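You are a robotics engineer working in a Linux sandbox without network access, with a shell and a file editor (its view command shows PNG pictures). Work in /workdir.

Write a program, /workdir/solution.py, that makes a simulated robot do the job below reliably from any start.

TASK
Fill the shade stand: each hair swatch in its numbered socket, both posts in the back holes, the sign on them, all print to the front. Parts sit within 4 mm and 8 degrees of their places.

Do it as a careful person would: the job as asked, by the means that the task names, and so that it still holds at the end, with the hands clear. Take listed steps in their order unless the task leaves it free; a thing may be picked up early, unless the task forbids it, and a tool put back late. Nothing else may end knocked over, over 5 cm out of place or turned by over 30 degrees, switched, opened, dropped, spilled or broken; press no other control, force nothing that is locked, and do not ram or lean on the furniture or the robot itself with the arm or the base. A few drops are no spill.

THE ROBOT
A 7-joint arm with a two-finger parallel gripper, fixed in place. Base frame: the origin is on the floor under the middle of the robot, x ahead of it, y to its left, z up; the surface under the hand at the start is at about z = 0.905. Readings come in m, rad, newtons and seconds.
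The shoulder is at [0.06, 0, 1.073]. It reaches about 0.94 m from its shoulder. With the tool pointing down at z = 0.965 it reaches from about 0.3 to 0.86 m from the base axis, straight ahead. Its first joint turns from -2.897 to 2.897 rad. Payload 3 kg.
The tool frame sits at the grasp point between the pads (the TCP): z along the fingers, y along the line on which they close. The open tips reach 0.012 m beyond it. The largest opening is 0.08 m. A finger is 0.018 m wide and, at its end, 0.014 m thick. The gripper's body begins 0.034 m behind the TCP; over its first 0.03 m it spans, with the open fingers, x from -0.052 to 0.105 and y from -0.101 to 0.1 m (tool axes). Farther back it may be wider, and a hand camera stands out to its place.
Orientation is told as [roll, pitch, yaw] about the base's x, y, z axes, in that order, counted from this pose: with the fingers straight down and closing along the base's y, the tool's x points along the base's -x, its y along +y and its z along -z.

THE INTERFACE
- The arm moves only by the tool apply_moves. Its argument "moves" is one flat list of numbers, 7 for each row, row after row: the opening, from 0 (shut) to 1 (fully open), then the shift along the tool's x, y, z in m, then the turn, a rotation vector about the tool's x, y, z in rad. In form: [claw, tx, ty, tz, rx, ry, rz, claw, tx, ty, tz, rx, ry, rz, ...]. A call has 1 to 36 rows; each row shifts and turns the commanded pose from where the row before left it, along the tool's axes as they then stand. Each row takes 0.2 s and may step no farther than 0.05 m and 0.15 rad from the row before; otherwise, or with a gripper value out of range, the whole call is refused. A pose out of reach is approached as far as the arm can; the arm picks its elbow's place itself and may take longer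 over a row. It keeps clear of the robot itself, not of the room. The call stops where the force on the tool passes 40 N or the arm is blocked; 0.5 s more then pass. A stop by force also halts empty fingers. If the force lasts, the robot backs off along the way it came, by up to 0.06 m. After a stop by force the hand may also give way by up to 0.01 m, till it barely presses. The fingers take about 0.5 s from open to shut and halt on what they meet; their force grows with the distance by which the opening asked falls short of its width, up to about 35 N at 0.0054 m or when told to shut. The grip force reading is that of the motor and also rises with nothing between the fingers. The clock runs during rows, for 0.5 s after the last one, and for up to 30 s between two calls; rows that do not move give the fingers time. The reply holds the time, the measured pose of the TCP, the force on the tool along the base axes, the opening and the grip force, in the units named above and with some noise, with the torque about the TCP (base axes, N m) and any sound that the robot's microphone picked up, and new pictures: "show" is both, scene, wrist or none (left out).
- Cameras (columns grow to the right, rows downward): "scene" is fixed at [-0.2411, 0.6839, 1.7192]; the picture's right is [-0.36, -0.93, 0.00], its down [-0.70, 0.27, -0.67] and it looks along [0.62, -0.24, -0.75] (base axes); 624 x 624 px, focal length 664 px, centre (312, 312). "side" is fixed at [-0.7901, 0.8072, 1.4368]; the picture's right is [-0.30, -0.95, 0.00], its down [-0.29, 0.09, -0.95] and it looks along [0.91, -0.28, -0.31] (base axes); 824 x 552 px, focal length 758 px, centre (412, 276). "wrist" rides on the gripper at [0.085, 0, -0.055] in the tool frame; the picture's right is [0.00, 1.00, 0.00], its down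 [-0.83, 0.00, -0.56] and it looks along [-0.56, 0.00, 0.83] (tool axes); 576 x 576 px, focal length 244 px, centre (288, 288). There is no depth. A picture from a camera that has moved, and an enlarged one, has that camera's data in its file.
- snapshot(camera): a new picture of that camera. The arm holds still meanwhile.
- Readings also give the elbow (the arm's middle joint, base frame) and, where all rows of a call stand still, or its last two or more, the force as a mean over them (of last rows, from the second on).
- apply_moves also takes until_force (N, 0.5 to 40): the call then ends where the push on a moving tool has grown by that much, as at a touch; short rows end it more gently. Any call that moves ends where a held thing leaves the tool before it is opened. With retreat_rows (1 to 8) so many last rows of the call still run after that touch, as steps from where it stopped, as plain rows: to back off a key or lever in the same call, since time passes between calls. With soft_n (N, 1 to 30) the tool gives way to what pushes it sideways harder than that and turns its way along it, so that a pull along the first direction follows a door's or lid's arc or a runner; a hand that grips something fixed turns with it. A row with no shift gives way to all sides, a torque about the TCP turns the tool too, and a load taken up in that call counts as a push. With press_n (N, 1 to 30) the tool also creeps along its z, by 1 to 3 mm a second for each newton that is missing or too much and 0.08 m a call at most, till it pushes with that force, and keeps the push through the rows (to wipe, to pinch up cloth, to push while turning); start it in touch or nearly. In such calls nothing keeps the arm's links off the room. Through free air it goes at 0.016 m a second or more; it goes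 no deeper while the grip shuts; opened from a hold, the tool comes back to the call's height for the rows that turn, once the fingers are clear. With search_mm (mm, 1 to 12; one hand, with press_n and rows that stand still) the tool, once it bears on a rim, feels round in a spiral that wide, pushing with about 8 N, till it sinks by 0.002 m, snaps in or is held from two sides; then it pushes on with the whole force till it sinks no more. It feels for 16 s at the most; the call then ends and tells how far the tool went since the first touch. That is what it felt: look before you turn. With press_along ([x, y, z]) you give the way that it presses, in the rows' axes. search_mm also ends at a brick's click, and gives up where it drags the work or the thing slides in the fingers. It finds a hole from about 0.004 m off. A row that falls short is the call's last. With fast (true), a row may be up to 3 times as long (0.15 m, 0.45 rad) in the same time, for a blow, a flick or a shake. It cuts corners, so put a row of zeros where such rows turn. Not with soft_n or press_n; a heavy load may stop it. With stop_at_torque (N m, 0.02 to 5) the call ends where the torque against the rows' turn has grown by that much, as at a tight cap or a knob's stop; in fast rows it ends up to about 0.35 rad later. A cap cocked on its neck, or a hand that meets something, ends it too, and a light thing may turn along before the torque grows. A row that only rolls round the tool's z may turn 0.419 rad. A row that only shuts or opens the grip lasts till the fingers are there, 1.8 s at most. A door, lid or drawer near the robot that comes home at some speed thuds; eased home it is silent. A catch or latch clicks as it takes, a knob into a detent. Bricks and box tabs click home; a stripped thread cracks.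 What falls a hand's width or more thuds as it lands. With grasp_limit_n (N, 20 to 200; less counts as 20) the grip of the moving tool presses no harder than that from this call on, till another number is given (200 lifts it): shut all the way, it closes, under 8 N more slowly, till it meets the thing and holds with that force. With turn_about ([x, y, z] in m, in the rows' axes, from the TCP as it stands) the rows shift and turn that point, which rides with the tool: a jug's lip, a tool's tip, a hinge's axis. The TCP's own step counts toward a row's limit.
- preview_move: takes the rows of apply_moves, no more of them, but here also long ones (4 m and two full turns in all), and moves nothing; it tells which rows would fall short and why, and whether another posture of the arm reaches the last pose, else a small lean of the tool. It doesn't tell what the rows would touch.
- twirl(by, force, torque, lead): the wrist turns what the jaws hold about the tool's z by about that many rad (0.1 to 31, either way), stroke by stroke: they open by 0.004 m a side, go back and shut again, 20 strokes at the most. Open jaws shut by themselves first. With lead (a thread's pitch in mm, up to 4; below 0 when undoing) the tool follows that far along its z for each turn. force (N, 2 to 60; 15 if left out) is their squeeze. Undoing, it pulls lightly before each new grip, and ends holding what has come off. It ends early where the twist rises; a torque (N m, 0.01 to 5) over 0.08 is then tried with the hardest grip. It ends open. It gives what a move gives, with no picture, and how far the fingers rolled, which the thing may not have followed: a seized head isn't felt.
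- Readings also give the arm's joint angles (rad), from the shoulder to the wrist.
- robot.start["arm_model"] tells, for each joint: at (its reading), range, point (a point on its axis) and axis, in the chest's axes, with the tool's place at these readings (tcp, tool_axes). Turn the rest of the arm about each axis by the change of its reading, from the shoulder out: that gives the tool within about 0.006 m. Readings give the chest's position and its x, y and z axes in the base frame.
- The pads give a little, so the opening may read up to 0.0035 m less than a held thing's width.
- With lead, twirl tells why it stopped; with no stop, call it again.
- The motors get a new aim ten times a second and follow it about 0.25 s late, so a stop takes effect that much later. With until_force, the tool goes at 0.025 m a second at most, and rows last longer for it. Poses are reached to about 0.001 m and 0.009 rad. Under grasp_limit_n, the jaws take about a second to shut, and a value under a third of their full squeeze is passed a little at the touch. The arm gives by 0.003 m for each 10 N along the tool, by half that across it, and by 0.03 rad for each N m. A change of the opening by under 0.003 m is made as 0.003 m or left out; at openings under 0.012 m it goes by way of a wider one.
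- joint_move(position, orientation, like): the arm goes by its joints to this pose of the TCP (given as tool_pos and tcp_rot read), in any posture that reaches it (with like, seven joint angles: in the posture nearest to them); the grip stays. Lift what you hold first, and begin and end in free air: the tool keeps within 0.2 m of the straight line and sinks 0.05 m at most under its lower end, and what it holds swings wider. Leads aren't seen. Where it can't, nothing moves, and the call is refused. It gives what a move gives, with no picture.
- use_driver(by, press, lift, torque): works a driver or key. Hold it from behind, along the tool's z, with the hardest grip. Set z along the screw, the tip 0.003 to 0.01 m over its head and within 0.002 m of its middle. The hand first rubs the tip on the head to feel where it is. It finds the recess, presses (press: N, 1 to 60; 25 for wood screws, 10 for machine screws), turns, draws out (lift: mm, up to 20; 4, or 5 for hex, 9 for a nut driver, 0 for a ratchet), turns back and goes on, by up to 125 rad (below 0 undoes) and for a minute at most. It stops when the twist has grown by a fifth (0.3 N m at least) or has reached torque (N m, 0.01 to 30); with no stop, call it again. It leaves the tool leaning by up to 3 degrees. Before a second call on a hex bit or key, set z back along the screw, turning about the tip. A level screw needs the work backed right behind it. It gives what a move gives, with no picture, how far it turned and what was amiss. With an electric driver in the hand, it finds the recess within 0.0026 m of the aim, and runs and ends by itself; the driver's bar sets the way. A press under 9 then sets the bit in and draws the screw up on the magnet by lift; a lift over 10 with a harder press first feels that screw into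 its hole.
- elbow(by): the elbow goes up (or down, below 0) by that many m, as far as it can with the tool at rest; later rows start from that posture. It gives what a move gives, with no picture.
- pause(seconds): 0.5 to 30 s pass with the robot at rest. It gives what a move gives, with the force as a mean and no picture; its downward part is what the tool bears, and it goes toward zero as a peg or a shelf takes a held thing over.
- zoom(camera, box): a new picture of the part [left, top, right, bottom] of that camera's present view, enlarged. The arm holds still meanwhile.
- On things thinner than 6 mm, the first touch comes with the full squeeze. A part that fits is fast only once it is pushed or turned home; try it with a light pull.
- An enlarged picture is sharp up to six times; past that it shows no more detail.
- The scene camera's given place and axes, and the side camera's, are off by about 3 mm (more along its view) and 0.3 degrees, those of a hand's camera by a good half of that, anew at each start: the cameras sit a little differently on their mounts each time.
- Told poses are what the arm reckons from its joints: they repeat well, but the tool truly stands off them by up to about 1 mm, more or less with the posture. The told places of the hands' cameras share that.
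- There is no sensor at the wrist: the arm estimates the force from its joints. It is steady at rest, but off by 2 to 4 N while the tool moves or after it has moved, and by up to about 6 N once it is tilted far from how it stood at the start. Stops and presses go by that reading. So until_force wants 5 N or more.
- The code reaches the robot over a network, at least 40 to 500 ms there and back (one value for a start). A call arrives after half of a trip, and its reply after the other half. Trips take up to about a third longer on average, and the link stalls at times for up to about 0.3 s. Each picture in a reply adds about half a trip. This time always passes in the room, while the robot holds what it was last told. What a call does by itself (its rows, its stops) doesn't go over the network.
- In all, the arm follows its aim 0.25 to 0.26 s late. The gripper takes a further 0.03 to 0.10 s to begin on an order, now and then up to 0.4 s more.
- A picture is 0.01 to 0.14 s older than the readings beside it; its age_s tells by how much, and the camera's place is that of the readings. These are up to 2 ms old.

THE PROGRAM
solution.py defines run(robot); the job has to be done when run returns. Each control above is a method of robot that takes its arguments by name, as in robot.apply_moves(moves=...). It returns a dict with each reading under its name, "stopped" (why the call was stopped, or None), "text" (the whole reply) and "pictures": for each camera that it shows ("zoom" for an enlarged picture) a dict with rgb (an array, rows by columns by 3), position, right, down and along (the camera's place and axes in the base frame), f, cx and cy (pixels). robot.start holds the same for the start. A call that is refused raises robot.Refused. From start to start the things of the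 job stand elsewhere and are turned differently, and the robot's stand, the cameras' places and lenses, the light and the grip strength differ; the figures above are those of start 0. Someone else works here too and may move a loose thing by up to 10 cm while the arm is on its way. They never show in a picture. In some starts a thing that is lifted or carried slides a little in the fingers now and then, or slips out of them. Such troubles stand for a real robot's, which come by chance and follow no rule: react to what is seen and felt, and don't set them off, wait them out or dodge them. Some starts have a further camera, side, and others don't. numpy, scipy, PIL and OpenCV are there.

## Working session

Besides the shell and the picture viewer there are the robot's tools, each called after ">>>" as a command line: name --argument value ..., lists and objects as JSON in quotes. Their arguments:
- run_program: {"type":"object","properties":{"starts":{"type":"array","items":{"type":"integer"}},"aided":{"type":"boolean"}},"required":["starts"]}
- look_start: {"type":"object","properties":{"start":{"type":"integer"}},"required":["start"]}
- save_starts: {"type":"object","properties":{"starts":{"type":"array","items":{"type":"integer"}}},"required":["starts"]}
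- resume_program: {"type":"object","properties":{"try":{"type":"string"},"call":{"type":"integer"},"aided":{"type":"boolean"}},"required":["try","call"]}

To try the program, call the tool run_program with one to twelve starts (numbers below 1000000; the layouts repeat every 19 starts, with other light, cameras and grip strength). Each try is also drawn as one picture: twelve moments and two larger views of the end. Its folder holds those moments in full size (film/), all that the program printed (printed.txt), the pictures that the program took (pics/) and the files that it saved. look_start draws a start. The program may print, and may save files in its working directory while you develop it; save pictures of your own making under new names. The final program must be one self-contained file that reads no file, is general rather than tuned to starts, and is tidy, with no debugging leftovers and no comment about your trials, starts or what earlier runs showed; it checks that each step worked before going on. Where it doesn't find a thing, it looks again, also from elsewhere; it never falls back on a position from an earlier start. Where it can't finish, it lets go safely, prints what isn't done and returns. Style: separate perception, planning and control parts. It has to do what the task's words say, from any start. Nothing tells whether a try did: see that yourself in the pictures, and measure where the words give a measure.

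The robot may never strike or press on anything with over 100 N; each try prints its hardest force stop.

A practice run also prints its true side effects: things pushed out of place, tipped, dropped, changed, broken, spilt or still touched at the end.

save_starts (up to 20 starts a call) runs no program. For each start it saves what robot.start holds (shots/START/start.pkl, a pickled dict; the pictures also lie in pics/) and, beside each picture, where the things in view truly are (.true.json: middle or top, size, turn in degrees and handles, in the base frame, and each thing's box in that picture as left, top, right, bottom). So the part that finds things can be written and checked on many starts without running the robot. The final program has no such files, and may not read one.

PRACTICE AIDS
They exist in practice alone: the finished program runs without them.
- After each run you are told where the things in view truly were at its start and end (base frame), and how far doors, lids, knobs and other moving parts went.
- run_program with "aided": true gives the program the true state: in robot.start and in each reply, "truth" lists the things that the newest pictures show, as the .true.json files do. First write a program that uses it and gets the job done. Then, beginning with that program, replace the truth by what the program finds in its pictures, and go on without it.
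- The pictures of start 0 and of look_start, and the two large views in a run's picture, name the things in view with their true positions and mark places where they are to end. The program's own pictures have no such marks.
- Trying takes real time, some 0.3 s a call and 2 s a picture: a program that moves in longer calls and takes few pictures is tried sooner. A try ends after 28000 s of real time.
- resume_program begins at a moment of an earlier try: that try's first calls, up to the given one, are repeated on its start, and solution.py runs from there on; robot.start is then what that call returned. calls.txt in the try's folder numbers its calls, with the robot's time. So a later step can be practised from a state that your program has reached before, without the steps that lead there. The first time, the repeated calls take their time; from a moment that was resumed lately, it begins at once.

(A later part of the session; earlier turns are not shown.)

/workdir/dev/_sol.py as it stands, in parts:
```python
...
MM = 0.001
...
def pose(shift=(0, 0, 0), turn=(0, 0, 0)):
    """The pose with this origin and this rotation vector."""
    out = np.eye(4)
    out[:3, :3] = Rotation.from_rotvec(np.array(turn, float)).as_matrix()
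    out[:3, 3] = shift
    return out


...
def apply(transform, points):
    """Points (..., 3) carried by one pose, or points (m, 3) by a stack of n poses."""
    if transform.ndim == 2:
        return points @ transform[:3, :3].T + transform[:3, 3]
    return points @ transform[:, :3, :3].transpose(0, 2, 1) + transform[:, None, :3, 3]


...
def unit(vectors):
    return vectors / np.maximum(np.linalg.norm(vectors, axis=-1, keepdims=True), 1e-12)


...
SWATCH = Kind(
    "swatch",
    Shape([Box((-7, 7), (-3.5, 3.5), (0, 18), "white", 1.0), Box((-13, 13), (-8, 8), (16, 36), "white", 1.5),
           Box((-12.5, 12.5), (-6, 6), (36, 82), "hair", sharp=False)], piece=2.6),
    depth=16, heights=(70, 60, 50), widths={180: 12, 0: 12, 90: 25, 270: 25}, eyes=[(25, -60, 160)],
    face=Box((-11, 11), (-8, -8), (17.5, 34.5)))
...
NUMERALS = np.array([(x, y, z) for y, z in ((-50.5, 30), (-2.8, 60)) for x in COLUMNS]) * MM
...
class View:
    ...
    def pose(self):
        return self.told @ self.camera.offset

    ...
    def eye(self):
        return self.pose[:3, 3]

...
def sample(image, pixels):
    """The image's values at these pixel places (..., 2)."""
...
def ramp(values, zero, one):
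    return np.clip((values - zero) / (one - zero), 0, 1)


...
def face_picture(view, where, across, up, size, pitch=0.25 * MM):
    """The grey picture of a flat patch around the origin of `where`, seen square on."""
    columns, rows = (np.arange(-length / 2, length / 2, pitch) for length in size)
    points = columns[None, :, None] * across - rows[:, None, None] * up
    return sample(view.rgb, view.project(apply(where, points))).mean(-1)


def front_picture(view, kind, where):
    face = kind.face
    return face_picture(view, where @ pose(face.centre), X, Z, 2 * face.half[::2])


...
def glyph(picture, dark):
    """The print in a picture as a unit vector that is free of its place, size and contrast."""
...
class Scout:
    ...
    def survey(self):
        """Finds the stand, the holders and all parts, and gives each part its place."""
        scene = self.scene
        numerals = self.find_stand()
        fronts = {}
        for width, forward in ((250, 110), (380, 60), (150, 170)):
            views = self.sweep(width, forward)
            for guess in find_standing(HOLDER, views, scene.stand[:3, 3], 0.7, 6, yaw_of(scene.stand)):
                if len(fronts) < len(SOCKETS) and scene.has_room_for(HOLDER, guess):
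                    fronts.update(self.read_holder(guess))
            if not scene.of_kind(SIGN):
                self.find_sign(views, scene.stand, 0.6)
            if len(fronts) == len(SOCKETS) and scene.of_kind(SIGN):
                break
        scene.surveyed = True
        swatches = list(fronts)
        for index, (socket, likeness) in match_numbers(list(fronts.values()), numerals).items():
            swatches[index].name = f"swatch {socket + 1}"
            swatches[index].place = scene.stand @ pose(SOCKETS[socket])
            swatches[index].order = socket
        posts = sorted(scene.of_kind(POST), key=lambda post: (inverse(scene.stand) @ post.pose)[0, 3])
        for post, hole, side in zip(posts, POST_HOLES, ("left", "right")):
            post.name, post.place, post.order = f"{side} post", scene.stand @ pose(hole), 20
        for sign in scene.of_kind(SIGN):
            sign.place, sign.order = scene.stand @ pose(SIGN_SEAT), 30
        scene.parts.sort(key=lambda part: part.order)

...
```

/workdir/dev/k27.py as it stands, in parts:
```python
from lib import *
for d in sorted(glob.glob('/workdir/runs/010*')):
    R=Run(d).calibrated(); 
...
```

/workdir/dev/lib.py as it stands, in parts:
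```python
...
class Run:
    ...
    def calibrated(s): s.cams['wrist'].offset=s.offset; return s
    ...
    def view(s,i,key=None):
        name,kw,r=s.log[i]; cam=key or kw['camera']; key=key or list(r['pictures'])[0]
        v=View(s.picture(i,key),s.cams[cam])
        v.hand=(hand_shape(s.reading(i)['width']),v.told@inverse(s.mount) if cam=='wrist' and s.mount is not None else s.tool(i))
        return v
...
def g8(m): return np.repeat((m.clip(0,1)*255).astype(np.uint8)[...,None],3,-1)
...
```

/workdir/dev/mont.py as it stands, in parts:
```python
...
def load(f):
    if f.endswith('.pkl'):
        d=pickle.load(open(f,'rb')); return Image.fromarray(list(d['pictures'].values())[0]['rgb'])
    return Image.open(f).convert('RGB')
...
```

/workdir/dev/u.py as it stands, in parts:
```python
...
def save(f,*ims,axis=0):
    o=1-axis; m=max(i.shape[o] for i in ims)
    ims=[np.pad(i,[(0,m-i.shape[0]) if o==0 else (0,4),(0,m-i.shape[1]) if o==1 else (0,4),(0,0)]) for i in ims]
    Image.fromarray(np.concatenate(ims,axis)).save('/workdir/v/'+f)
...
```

```bash
cd /workdir/dev && cat > k28.py <<'E'
from lib import *
rows=[]; data=[]
for d in sorted(glob.glob('/workdir/runs/010*')+glob.glob('/workdir/runs/009_start[78]')+glob.glob('/workdir/runs/009_start14')):
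    R=Run(d).calibrated()
    if d.endswith('t3'): continue
    vs=[R.view(i) for i in R.shots[1:3]]; nums=[]
    for spot in NUMERALS:
        where=R.stand@pose(spot); v=min(vs,key=lambda v:np.linalg.norm(v.eye-where[:3,3])); nums.append(face_picture(v,where,X,Y,(22*MM,15*MM)))
    fr={}
    for i in R.shots:
        for n in R.log[i+1][2]['notes']:
            if n[0]=='fit' and n[1]=='read_holder' and n[2][3]=='swatch' and n[2][2]>0.5:
                c=apply(n[2][1],SWATCH.shape.centre); t=min(R.log[0][2]['truth'],key=lambda t:np.linalg.norm(t['centre']-c))
                fr['black brown red orange gold cream grey pink purple blue teal green'.split().index(t['name'].split()[0])]=front_picture(R.view(i),SWATCH,n[2][1])
    fr=[fr[k] for k in range(12)]; data.append((nums,fr))
    if len(rows)<8:
        rows.append(np.hstack([np.pad(n,((0,8),(0,2))) for n in nums])); rows.append(np.hstack([np.pad(f,((0,68-f.shape[0]),(0,90-f.shape[1]))) for f in fr]))
    print(np.array([glyph(f,True)@glyph(n,False) for f,n in zip(fr,nums)]).round(2))
pickle.dump(data,open('/workdir/glyphs.pkl','wb'))
w=min(r.shape[1] for r in rows); save('a.png',cv2.resize(g8(np.vstack([r[:,:w] for r in rows])/255),None,fx=1.4,fy=1.4))
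E
python k28.py
```

```text
[0.89 0.86 0.89 0.88 0.82 0.78 0.71 0.88 0.83 0.88 0.94 0.92]
[0.52 0.64 0.86 0.78 0.78 0.63 0.64 0.78 0.78 0.8  0.75 0.84]
[0.83 0.79 0.67 0.75 0.81 0.74 0.86 0.9  0.82 0.88 0.94 0.91]
[0.72 0.24 0.48 0.71 0.38 0.63 0.31 0.83 0.62 0.82 0.82 0.34]
[0.25 0.66 0.86 0.82 0.92 0.17 0.86 0.74 0.86 0.37 0.94 0.79]
[0.6  0.2  0.14 0.63 0.39 0.35 0.2  0.65 0.45 0.81 0.64 0.37]
[0.89 0.2  0.6  0.17 0.28 0.85 0.88 0.95 0.23 0.93 0.98 0.2 ]
[0.75 0.22 0.89 0.59 0.38 0.56 0.93 0.9  0.44 0.87 0.96 0.21]
[0.83 0.87 0.52 0.52 0.82 0.7  0.93 0.91 0.84 0.9  0.94 0.93]
[0.69 0.39 0.84 0.47 0.7  0.56 0.5  0.91 0.73 0.89 0.76 0.49]
[0.89 0.58 0.89 0.76 0.79 0.84 0.87 0.94 0.8  0.91 0.92 0.65]
[0.27 0.2  0.93 0.89 0.37 0.27 0.72 0.88 0.7  0.74 0.52 0.23]
```

View /workdir/v/a.png

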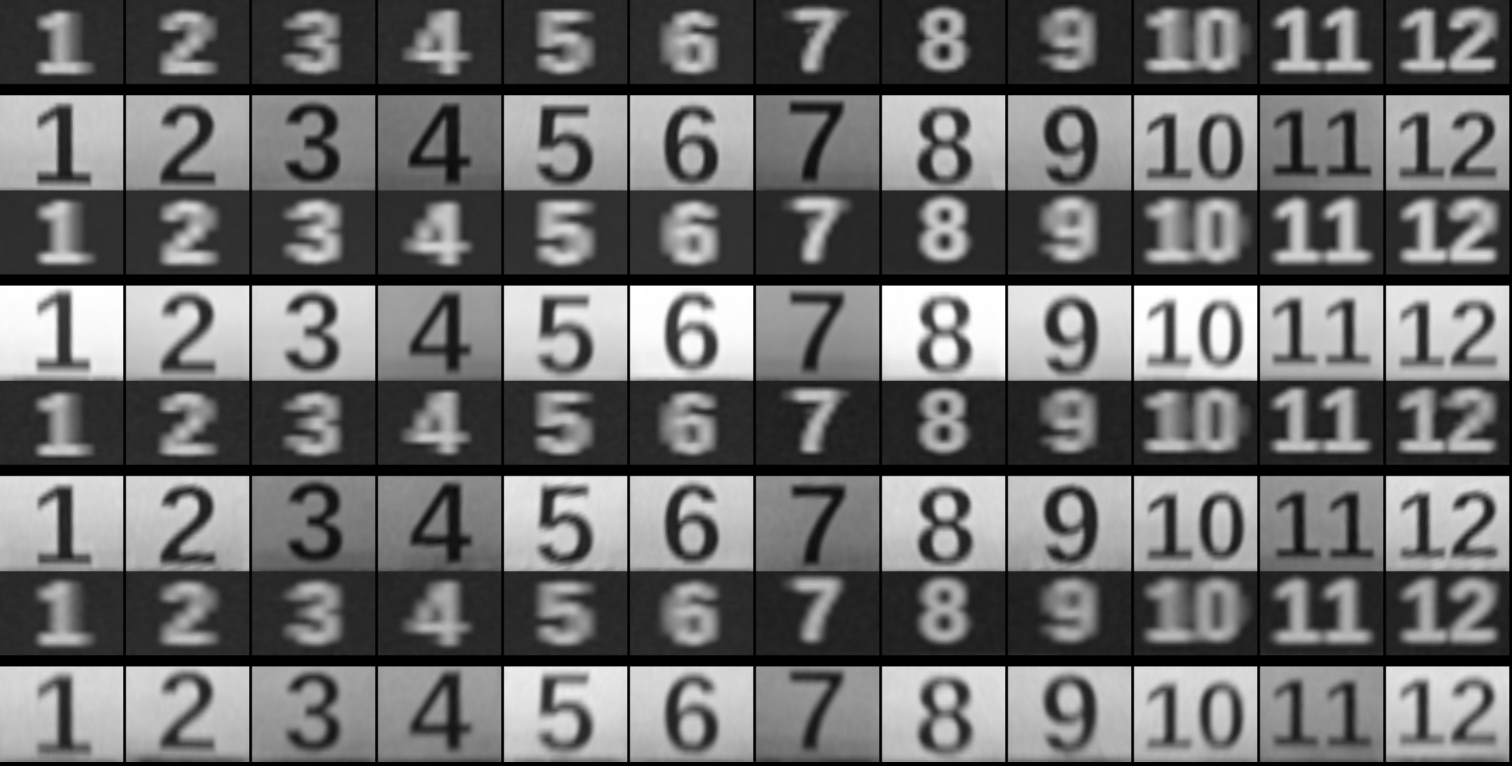

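```bash
cd /workdir/dev && cat > k29.py <<'E'
from lib import *
data=pickle.load(open('/workdir/glyphs.pkl','rb'))
def glyph(picture, dark, k=21, lo=0.3, bl=1.0):
    ink = cv2.GaussianBlur(picture, (0, 0), 1.0) * (-1 if dark else 1)
    ink = cv2.morphologyEx(ink, cv2.MORPH_TOPHAT, np.ones((k, k)))
    full = np.percentile(ink, 97)
    ink = ramp(ink, lo * full, hi*full).astype(np.float32)
    moments = cv2.moments(ink)
    centre = np.array([moments["m10"], moments["m01"]]) / moments["m00"]
    spread = np.sqrt(np.array([moments["mu20"], moments["mu02"]]) / moments["m00"])
    ticks = np.linspace(-2.3, 2.3, 32)
    even = sample(np.pad(ink,1), np.stack(np.meshgrid(ticks, ticks), -1) * spread + centre + 1.5)
    even = cv2.GaussianBlur(even, (0, 0), bl).ravel()
    return unit(even - even.mean())
for k,lo,hi,bl in itertools.product((25,35),(0.3,0.45),(1.0,),(0.7,1.0,1.5)):
    B=[];Mg=[];P=[]
    for nums,fr in data:
        Lk=np.array([glyph(f,True,k,lo,bl) for f in fr])@np.array([glyph(n,False,45,lo,bl) for n in nums]).T; d=np.diag(Lk).copy(); M=Lk-2*np.eye(12)
        B+=list(d); Mg+=list(d-M.max(1)); P.append((d[:,None]+d[None]-Lk-Lk.T+2*np.eye(12)).min())
    print(k,lo,hi,bl,np.percentile(B,[0,5,50]).round(2),np.percentile(Mg,[0,5,50]).round(2),np.percentile(P,[0,50]).round(2))
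E
python k29.py
```

```text
25 0.3 1.0 0.7 [0.54 0.65 0.81] [-0.19  0.02  0.14] [-0.    0.15]
25 0.3 1.0 1.0 [0.58 0.69 0.84] [-0.17  0.02  0.14] [-0.    0.14]
25 0.3 1.0 1.5 [0.65 0.75 0.87] [-0.14  0.01  0.11] [0.   0.13]
25 0.45 1.0 0.7 [0.41 0.56 0.78] [-0.3  -0.05  0.15] [-0.13  0.14]
25 0.45 1.0 1.0 [0.46 0.59 0.81] [-0.28 -0.04  0.14] [-0.11  0.13]
25 0.45 1.0 1.5 [0.53 0.65 0.86] [-0.24 -0.03  0.12] [-0.08  0.12]
35 0.3 1.0 0.7 [0.59 0.68 0.84] [0.01 0.06 0.16] [0.09 0.16]
35 0.3 1.0 1.0 [0.64 0.73 0.86] [0.02 0.05 0.15] [0.08 0.16]
35 0.3 1.0 1.5 [0.73 0.79 0.89] [0.03 0.04 0.13] [0.06 0.15]
35 0.45 1.0 0.7 [0.52 0.64 0.81] [-0.19  0.02  0.17] [-0.01  0.16]
35 0.45 1.0 1.0 [0.57 0.68 0.83] [-0.17  0.02  0.16] [-0.    0.15]
35 0.45 1.0 1.5 [0.63 0.74 0.87] [-0.14  0.02  0.14] [0.   0.14]
```

```bash
cd /workdir; ls -la . src dev; wc -l src/*.py; cat dev/build.sh; cat dev/hook.py
```

```text
.:
total 370368
drwxr-xr-x 10 agent agent      4096 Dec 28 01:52 .
drwxr-xr-x 22 root  root       4096 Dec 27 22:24 ..
drwxr-xr-x  2 agent agent      4096 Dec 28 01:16 __pycache__
drwxr-xr-x  2 agent agent      4096 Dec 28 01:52 dev
-rw-r--r--  1 agent agent   6499133 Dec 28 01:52 glyphs.pkl
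-rw-r--r--  1 agent agent 372646489 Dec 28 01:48 held.pkl
drwxr-xr-x  2 agent agent      4096 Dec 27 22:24 pics
drwxr-xr-x 33 agent agent      4096 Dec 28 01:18 runs
drwxr-xr-x 21 agent agent      4096 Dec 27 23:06 shots
-rw-r--r--  1 agent agent     57776 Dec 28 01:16 solution.py
drwxr-xr-x  2 agent agent      4096 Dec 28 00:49 src
drwxr-xr-x  3 agent agent      4096 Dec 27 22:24 start0
drwxr-xr-x  2 agent agent      4096 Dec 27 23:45 v

dev:
total 268
drwxr-xr-x  2 agent agent  4096 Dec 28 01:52 .
drwxr-xr-x 10 agent agent  4096 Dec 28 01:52 ..
-rw-r--r--  1 agent agent 55941 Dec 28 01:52 _sol.py
-rw-r--r--  1 agent agent  1860 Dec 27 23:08 base.py
-rwxr-xr-x  1 agent agent   157 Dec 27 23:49 build.sh
-rw-r--r--  1 agent agent   517 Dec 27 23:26 cal0.py
-rw-r--r--  1 agent agent  1169 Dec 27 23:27 cal1.py
-rw-r--r--  1 agent agent  1829 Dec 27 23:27 cal2.py
-rw-r--r--  1 agent agent   440 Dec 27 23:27 cal5.pkl
-rw-r--r--  1 agent agent  1478 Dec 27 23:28 col.py
-rw-r--r--  1 agent agent   795 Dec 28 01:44 ev.py
-rw-r--r--  1 agent agent   847 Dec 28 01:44 ev2.py
-rw-r--r--  1 agent agent  3251 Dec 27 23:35 exp1.py
-rw-r--r--  1 agent agent  1512 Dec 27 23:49 exp2.py
-rw-r--r--  1 agent agent   614 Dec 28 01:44 gaps.py
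-rw-r--r--  1 agent agent  1214 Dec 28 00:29 held.py
-rw-r--r--  1 agent agent  1835 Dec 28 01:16 hook.py
-rw-r--r--  1 agent agent   990 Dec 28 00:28 ins.py
-rw-r--r--  1 agent agent   472 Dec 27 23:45 k1.py
-rw-r--r--  1 agent agent  1413 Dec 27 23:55 k10.py
-rw-r--r--  1 agent agent   250 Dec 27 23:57 k11.py
-rw-r--r--  1 agent agent   601 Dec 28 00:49 k12.py
-rw-r--r--  1 agent agent   602 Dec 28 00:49 k13.py
-rw-r--r--  1 agent agent  1123 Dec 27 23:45 k2.py
-rw-r--r--  1 agent agent   599 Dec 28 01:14 k20.py
-rw-r--r--  1 agent agent   576 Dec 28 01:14 k21.py
-rw-r--r--  1 agent agent   714 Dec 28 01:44 k22.py
-rw-r--r--  1 agent agent   548 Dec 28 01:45 k23.py
-rw-r--r--  1 agent agent  1596 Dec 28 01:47 k24.py
-rw-r--r--  1 agent agent  2842 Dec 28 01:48 k25.py
-rw-r--r--  1 agent agent  1144 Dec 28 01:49 k26.py
-rw-r--r--  1 agent agent   879 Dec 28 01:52 k27.py
-rw-r--r--  1 agent agent  1393 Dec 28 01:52 k28.py
-rw-r--r--  1 agent agent  1261 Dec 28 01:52 k29.py
-rw-r--r--  1 agent agent   730 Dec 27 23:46 k3.py
-rw-r--r--  1 agent agent   528 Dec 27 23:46 k4.py
-rw-r--r--  1 agent agent   815 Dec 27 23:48 k5.py
-rw-r--r--  1 agent agent   211 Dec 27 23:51 k6.py
-rw-r--r--  1 agent agent   377 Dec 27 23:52 k7.py
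-rw-r--r--  1 agent agent   482 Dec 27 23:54 k8.py
-rw-r--r--  1 agent agent   367 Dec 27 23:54 k9.py
-rw-r--r--  1 agent agent  5431 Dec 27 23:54 lib.py
-rw-r--r--  1 agent agent   838 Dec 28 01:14 low.py
-rw-r--r--  1 agent agent   670 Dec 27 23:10 m1.py
-rw-r--r--  1 agent agent   292 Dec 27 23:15 m2.py
-rw-r--r--  1 agent agent  1133 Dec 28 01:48 mkheld.py
-rw-r--r--  1 agent agent   637 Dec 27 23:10 mont.py
-rw-r--r--  1 agent agent   594 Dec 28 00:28 shots.py
-rw-r--r--  1 agent agent  1554 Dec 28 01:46 slides.py
-rw-r--r--  1 agent agent   524 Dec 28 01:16 sup.py
-rw-r--r--  1 agent agent   694 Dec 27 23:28 t_coarse.py
-rw-r--r--  1 agent agent  1255 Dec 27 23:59 tl.py
-rw-r--r--  1 agent agent  1516 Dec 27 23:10 u.py

src:
total 76
drwxr-xr-x  2 agent agent  4096 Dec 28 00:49 .
drwxr-xr-x 10 agent agent  4096 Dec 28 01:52 ..
-rw-r--r--  1 agent agent  7685 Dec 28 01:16 a_geometry.py
-rw-r--r--  1 agent agent  5105 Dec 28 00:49 b_shapes.py
-rw-r--r--  1 agent agent 10105 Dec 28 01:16 c_perception.py
-rw-r--r--  1 agent agent  7219 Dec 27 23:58 d_search.py
-rw-r--r--  1 agent agent  2183 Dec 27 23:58 e_print.py
-rw-r--r--  1 agent agent  7911 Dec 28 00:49 h_plan.py
-rw-r--r--  1 agent agent  3734 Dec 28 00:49 m_arm.py
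-rw-r--r--  1 agent agent  7507 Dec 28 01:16 n_scout.py
-rw-r--r--  1 agent agent  4492 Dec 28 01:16 p_job.py
  187 src/a_geometry.py
  106 src/b_shapes.py
  216 src/c_perception.py
  145 src/d_search.py
   48 src/e_print.py
  182 src/h_plan.py
   93 src/m_arm.py
  143 src/n_scout.py
  106 src/p_job.py
 1226 total
#!/bin/bash
# usage: build.sh [extra dev files...]
cd /workdir; cat src/[a-z]_*.py "$@" > solution.py; python -m py_compile solution.py && wc -l solution.py


# ---- development recorder ----
import pickle as _pk, time as _tm, sys as _sys
class _Rec:
    def __init__(s, robot):
        s._r = robot; s.start = robot.start; s.Refused = robot.Refused; s.log = []; s._add('start', {}, robot.start)
    def _add(s, name, kw, r):
        d = {k: v for k, v in r.items() if k != 'pictures'}
        d['pictures'] = {c: {k: v for k, v in p.items() if k != 'rgb'} for c, p in r.get('pictures', {}).items()}
        f = _sys._getframe(2); who = []
        while f and f.f_code.co_name not in ('run', '<module>'):
            who.append(f.f_code.co_name); f = f.f_back
        d['who'] = who[::-1]; d['notes'] = list(_NOTES); _NOTES.clear()
        s.log.append((name, kw, d))
        if 'truth' in r: _TRUTH[:] = r['truth']
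    def __getattr__(s, name):
        f = getattr(s._r, name)
        def g(**kw):
            if _BEFORE: kw = _BEFORE[0](s, name, kw) or kw
            r = f(**kw); s._add(name, kw, r); return r
        return g
_TRUTH = []; _NOTES = []; _BEFORE = []
def _wrap(name, show):
    old = globals()[name]
    def new(*a, **k):
        out = old(*a, **k); _NOTES.append((name, _sys._getframe(1).f_code.co_name, show(a, k, out))); return out
    globals()[name] = new
_wrap('fit', lambda a, k, o: (a[1].copy(), o[0].copy(), o[1], {id(SWATCH.shape):'swatch',id(POST.shape):'post',id(SIGN.shape):'sign',id(HOLDER):'holder',id(STAND):'stand'}.get(id(a[0])), o[2]))
_wrap('calibrate', lambda a, k, o: (a[0].offset.copy(), o[0].copy(), o[1]))
_run = run
def run(robot):
    rec = _Rec(robot); globals()['_REC'] = rec; t0 = _tm.process_time()
    try:
        _run(rec)
    finally:
        rec.log.append(('end', {}, dict(notes=list(_NOTES), who=[], pictures={})))
        _pk.dump(rec.log, open('log.pkl', 'wb')); print('cpu', round(_tm.process_time() - t0, 1), 'calls', len(rec.log))
```

```bash
cd /workdir; cat src/a_geometry.py src/b_shapes.py
```

```text
"""Fill the shade stand: twelve hair swatches, two posts and the sign.

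The file has four parts: geometry (the shapes of the things), perception (pictures to
poses), planning (grips and paths that touch nothing) and control (the arm and the job).
Poses are 4 x 4 matrices in the base frame, lengths are in metres unless marked MM.
"""
import collections
import copy
import functools
import itertools

import cv2
import numpy as np
from scipy.ndimage import gaussian_filter1d
from scipy.optimize import least_squares, linear_sum_assignment
from scipy.spatial.transform import Rotation

# ======================================================================================
# Geometry
# ======================================================================================

MM = 0.001
DEG = np.pi / 180
X, Y, Z = np.eye(3)
TABLE_Z = 0.905


def pose(shift=(0, 0, 0), turn=(0, 0, 0)):
    """The pose with this origin and this rotation vector."""
    out = np.eye(4)
    out[:3, :3] = Rotation.from_rotvec(np.array(turn, float)).as_matrix()
    out[:3, 3] = shift
    return out


def poses(shifts, turns):
    out = np.tile(np.eye(4), (len(shifts), 1, 1))
    out[:, :3, :3] = Rotation.from_rotvec(turns).as_matrix()
    out[:, :3, 3] = shifts
    return out


def frame(x, y, z, origin):
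    out = np.eye(4)
    out[:3] = np.column_stack([x, y, z, origin])
    return out


def moved(start, shift):
    """The same pose, shifted along the base axes."""
    return pose(shift) @ start


def inverse(transform):
    return np.linalg.inv(transform)


def apply(transform, points):
    """Points (..., 3) carried by one pose, or points (m, 3) by a stack of n poses."""
    if transform.ndim == 2:
        return points @ transform[:3, :3].T + transform[:3, 3]
    return points @ transform[:, :3, :3].transpose(0, 2, 1) + transform[:, None, :3, 3]


def turn_of(transform):
    return Rotation.from_matrix(transform[:3, :3]).as_rotvec()


def gap(first, second):
    """Distance and angle between two poses."""
    step = inverse(first) @ second
    return np.linalg.norm(step[:3, 3]), np.linalg.norm(turn_of(step))


def yaw_of(transform):
    return np.arctan2(transform[1, 0], transform[0, 0])


def unit(vectors):
    return vectors / np.maximum(np.linalg.norm(vectors, axis=-1, keepdims=True), 1e-12)


def wrapped(angle):
    return (angle + np.pi) % (2 * np.pi) - np.pi


class Box:
    """A block of a shape, given by its spans in millimetres."""

    def __init__(self, xs, ys, zs, tone=None, radius=0.0, sharp=True):
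        self.low, self.high = np.array([xs, ys, zs], float).T * MM
        self.tone, self.radius, self.sharp = tone, radius * MM, sharp
        self.centre, self.half = (self.low + self.high) / 2, (self.high - self.low) / 2

    def distance(self, points):
        """Signed distance of the points from the block."""
        over = np.abs(points - self.centre) - self.half
        return np.linalg.norm(np.maximum(over, 0), axis=-1) + np.minimum(over.max(-1), 0)

    def crossed(self, starts, ends, margin=0.0):
        """Which of the segments pass through the block, grown by the margin."""
        run = ends - starts
        run = np.where(np.abs(run) < 1e-9, 1e-9, run)
        first = (self.low - margin - starts) / run
        second = (self.high + margin - starts) / run
        enter = np.maximum(np.minimum(first, second).max(-1), 0)
        return enter < np.minimum(np.maximum(first, second).min(-1), 1)

    def surface(self, pitch):
        """Points that cover the faces, edges and corners."""
        ticks = [np.linspace(a, b, int(np.ceil((b - a) / pitch)) + 1)
                 for a, b in zip(self.low, self.high)]
        grid = np.stack(np.meshgrid(*ticks), -1).reshape(-1, 3)
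        return grid[self.distance(grid) > -1e-6]


class Shape:
    """Blocks, and labels printed on their fronts, with the edges cut into short pieces.

    Each piece lies between two faces with the normals `first` and `second`; for a label,
    `first` is the normal of its face and `second` points away from the label.
    """

    def __init__(self, boxes, labels=(), piece=10.0):
        self.boxes, self.labels = list(boxes), list(labels)
        self.corners = np.concatenate([box.surface(1.0) for box in self.boxes])
        self.centre = (self.corners.min(0) + self.corners.max(0)) / 2
        rows = []
        for box in self.boxes + self.labels:
            printed = box in self.labels
            for along, (one, two) in enumerate(((1, 2), (0, 2), (1, 0))):
                length = 2 * (box.half[along] - max(box.radius, 1.2 * MM))
                if length <= 0:
                    continue
                count = max(1, round(length / (piece * MM)))
                for sign_one, sign_two in itertools.product((-1,) if printed else (-1, 1), (-1, 1)):
                    first, second = sign_one * np.eye(3)[one], sign_two * np.eye(3)[two]
                    middle = box.centre + (first + second) * (box.half - box.radius)
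                    half = np.eye(3)[along] * length / count / 2
                    rows += [(middle + half * (2 * i + 1 - count), half, first, second,
                              box.radius, printed, box.sharp, box.tone or "") for i in range(count)]
        rows = [row for row in rows if row[5] or self.distance(
            row[0] + (row[2] + row[3]) * (row[4] + 0.3 * MM)) > 0]
        (self.middle, self.half, self.first, self.second,
         self.radius, self.printed, self.sharp, self.tone) = map(np.array, zip(*rows))

    def distance(self, points):
        return np.min([box.distance(points) for box in self.boxes], 0)

    def surface(self, pitch):
        return np.concatenate([box.surface(pitch) for box in self.boxes])

    def outline(self, eyes):
        """For eyes (n, 3): which pieces show as an outline, where, and their outward ways."""
        sight = unit(eyes[:, None] - self.middle)
        first, second = (sight * self.first).sum(-1), (sight * self.second).sum(-1)
        shown = np.where(self.printed, first > 0.12, first * second < 0)
        outward = unit(np.cross(self.half, sight))
        away = self.second + self.first * ~self.printed[:, None]
        outward *= np.sign((outward * away).sum(-1, keepdims=True))
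        return shown, self.middle + outward * self.radius[:, None], outward


class Solid:
    """Placed shapes as one set of blocks, for measuring clearances."""

    def __init__(self, things):
        placed = [(box, where) for shape, where in things for box in shape.boxes]
        self.centres = np.array([apply(where, box.centre) for box, where in placed])
        self.axes = np.array([where[:3, :3].T for _, where in placed])
        self.halves = np.array([box.half for box, _ in placed])
        self.spans = (np.abs(self.axes) * self.halves[..., None]).sum(1)

    def clearance(self, other, far=0.05):
        """The least gap to the other solid, up to `far`; below zero where they overlap."""
        apart = np.abs(self.centres[:, None] - other.centres) - self.spans[:, None] - other.spans
        mine, theirs = np.nonzero(apart.max(-1) < far)
        first, second = self.axes[mine], other.axes[theirs]
        crossed = np.cross(first[:, :, None], second[:, None]).reshape(-1, 9, 3)
        usable = np.linalg.norm(crossed, axis=-1, keepdims=True) > 1e-3
        ways = np.concatenate([first, second, np.where(usable, unit(crossed), Z)], 1)
        gaps = np.abs(ways @ (self.centres[mine] - other.centres[theirs])[..., None])
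        for axes, halves in ((first, self.halves[mine]), (second, other.halves[theirs])):
            gaps -= np.abs(ways @ axes.transpose(0, 2, 1)) @ halves[..., None]
        return gaps.max(1).min(initial=far)


class Kind:
    """What all parts of one sort have in common; lengths are given in millimetres.

    depth: how far it goes into or onto its mate; heights: where it may be gripped, best first;
    widths: its thickness there for each turn of the hand (degrees); lead: how far off its middle,
    towards the camera, it is held; face: where its print is; alike: moves that leave it the same;
    eyes: from where, beside its middle, to look at it.
    """

    def __init__(self, name, shape, depth, heights, widths, eyes, lead=0, tips=(0,), face=None,
                 alike=(np.eye(4),)):
        self.name, self.shape, self.face, self.alike = name, shape, face, alike
        self.tips = np.array(tips) * DEG
        self.depth, self.heights, self.lead = depth * MM, np.array(heights) * MM, lead * MM
        self.widths = {turn * DEG: width * MM for turn, width in widths.items()}
        self.eyes = np.array(eyes) * MM


def hand_shape(opening):
    """The hand in the tool frame, with its fingers this far apart."""
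    return hand_in_millimetres(round(opening / MM))


@functools.cache
def hand_in_millimetres(opening):
    half = opening / 2
    boxes = [Box((-21, 21), (-103, 103), (-120, -36)), Box((-53, -29), (-18, 18), (-88, -49)),
             Box((76, 111), (-13, 13), (-88, -52)), Box((20, 85), (-7, 7), (-105, -72)),
             Box((-46, 46), (-92, 106), (-260, -112))]
    for side in (-1, 1):
        boxes += [Box((-9, 9), sorted((side * half, side * (half + 14.5))), (-10, 10.5)),
                  Box((-11, 11), sorted((side * (half + 8), side * (half + 27))), (-36, -10))]
    return Shape(boxes, piece=1000)


# Every thing has x to its right, y to its back and z up, with its print facing -y.
COLUMNS = (np.arange(6) - 2.5) * 46
STAND = Shape(
    [Box((-143, 143), (-59, -11), (0, 30), "dark"), Box((-143, 143), (-11, 59), (0, 60), "dark")],
    [Box((x - 19.3, x + 19.3), (-11.6, -11.6), (35, 57.7), "white") for x in COLUMNS], piece=16)
HOLDER = Shape([Box((-88, 88), (-66, -23), (0, 22), "wood"), Box((-88, 88), (23, 66), (0, 22), "wood"),
                Box((-88, 88), (-23, 23), (0, 4), "wood")], piece=16)
# In the stand's frame: the counter, and the room that is left to the salon's things behind it.
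ROOM = Shape([Box((-900, 900), (-260, 600), (-100, 0)), Box((-900, 900), (175, 600), (0, 100)),
              Box((-900, 900), (290, 600), (0, 400))], piece=1000)
UNSEEN = Shape([Box((-900, 900), (-260, 600), (0, 135))], piece=1000)

SWATCH = Kind(
    "swatch",
    Shape([Box((-7, 7), (-3.5, 3.5), (0, 18), "white", 1.0), Box((-13, 13), (-8, 8), (16, 36), "white", 1.5),
           Box((-12.5, 12.5), (-6, 6), (36, 82), "hair", sharp=False)], piece=2.6),
    depth=16, heights=(70, 60, 50), widths={180: 12, 0: 12, 90: 25, 270: 25}, eyes=[(25, -60, 160)],
    face=Box((-11, 11), (-8, -8), (17.5, 34.5)))
POST = Kind(
    "post", Shape([Box((-6, 6), (-6, 6), (0, 125), "gold", 0.7)], piece=8),
    depth=24, heights=(111, 95, 80, 62), widths={180: 12, 0: 12, 90: 12, 270: 12}, eyes=[(70, -70, 170)],
    alike=[pose(turn=quarter * 90 * DEG * Z) @ flip
           for flip in (np.eye(4), pose(125 * MM * Z, np.pi * X)) for quarter in range(4)])
SIGN = Kind(
    "sign", Shape([Box((-125, 125), (-11, 11), (0, 50), "dark")], piece=10),
    depth=20, heights=(37,), widths={180: 22, 0: 22}, eyes=[(0, 0, 240)], lead=40,
    tips=(0, 8, -8, 16, -16, 22, -22, 28, -28, 34, -34),
    face=Box((-100, 100), (-11, -11), (8, 42)))

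# Where the feet of the parts go, in the frames of the stand and of a holder.
SOCKETS = np.array([(x, y, z) for y, z in ((-35, 14), (12.1, 44)) for x in COLUMNS]) * MM
NUMERALS = np.array([(x, y, z) for y, z in ((-50.5, 30), (-2.8, 60)) for x in COLUMNS]) * MM
POST_HOLES = np.array([(-100, 47.1, 36), (100, 47.1, 36)]) * MM
SIGN_SEAT = np.array([0, 47.1, 141]) * MM
SLOTS = np.array([(x, y, 5.5) for y in (-45, 45) for x in (-66, -22, 22, 66)]) * MM


class Part:
    """A thing to be placed: where it is believed to be (None if lost), and where it belongs."""

    def __init__(self, kind, where):
        self.kind, self.shape, self.name = kind, kind.shape, kind.name
        self.pose, self.last_seen = where, where
        self.place = None
        self.placed = False


class Scene:
    """What is known of the things on the counter."""

    def __init__(self):
        self.stand = None
        self.holders, self.parts = [], []
        self.surveyed = False

    def things(self, but=None):
        fixtures = [(STAND, self.stand)] + [(HOLDER, holder) for holder in self.holders]
        return fixtures + [(part.shape, part.pose) for part in self.parts
                           if part is not but and part.pose is not None]

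    def solid(self, but=None):
        room = [ROOM] if self.surveyed else [ROOM, UNSEEN]
        return Solid([(shape, self.stand) for shape in room] + self.things(but))

    def has_room_for(self, shape, where, but=None):
        return Solid([(shape, where)]).clearance(Solid(self.things(but))) > -4 * MM

    def of_kind(self, kind):
        return [part for part in self.parts if part.kind is kind]
```

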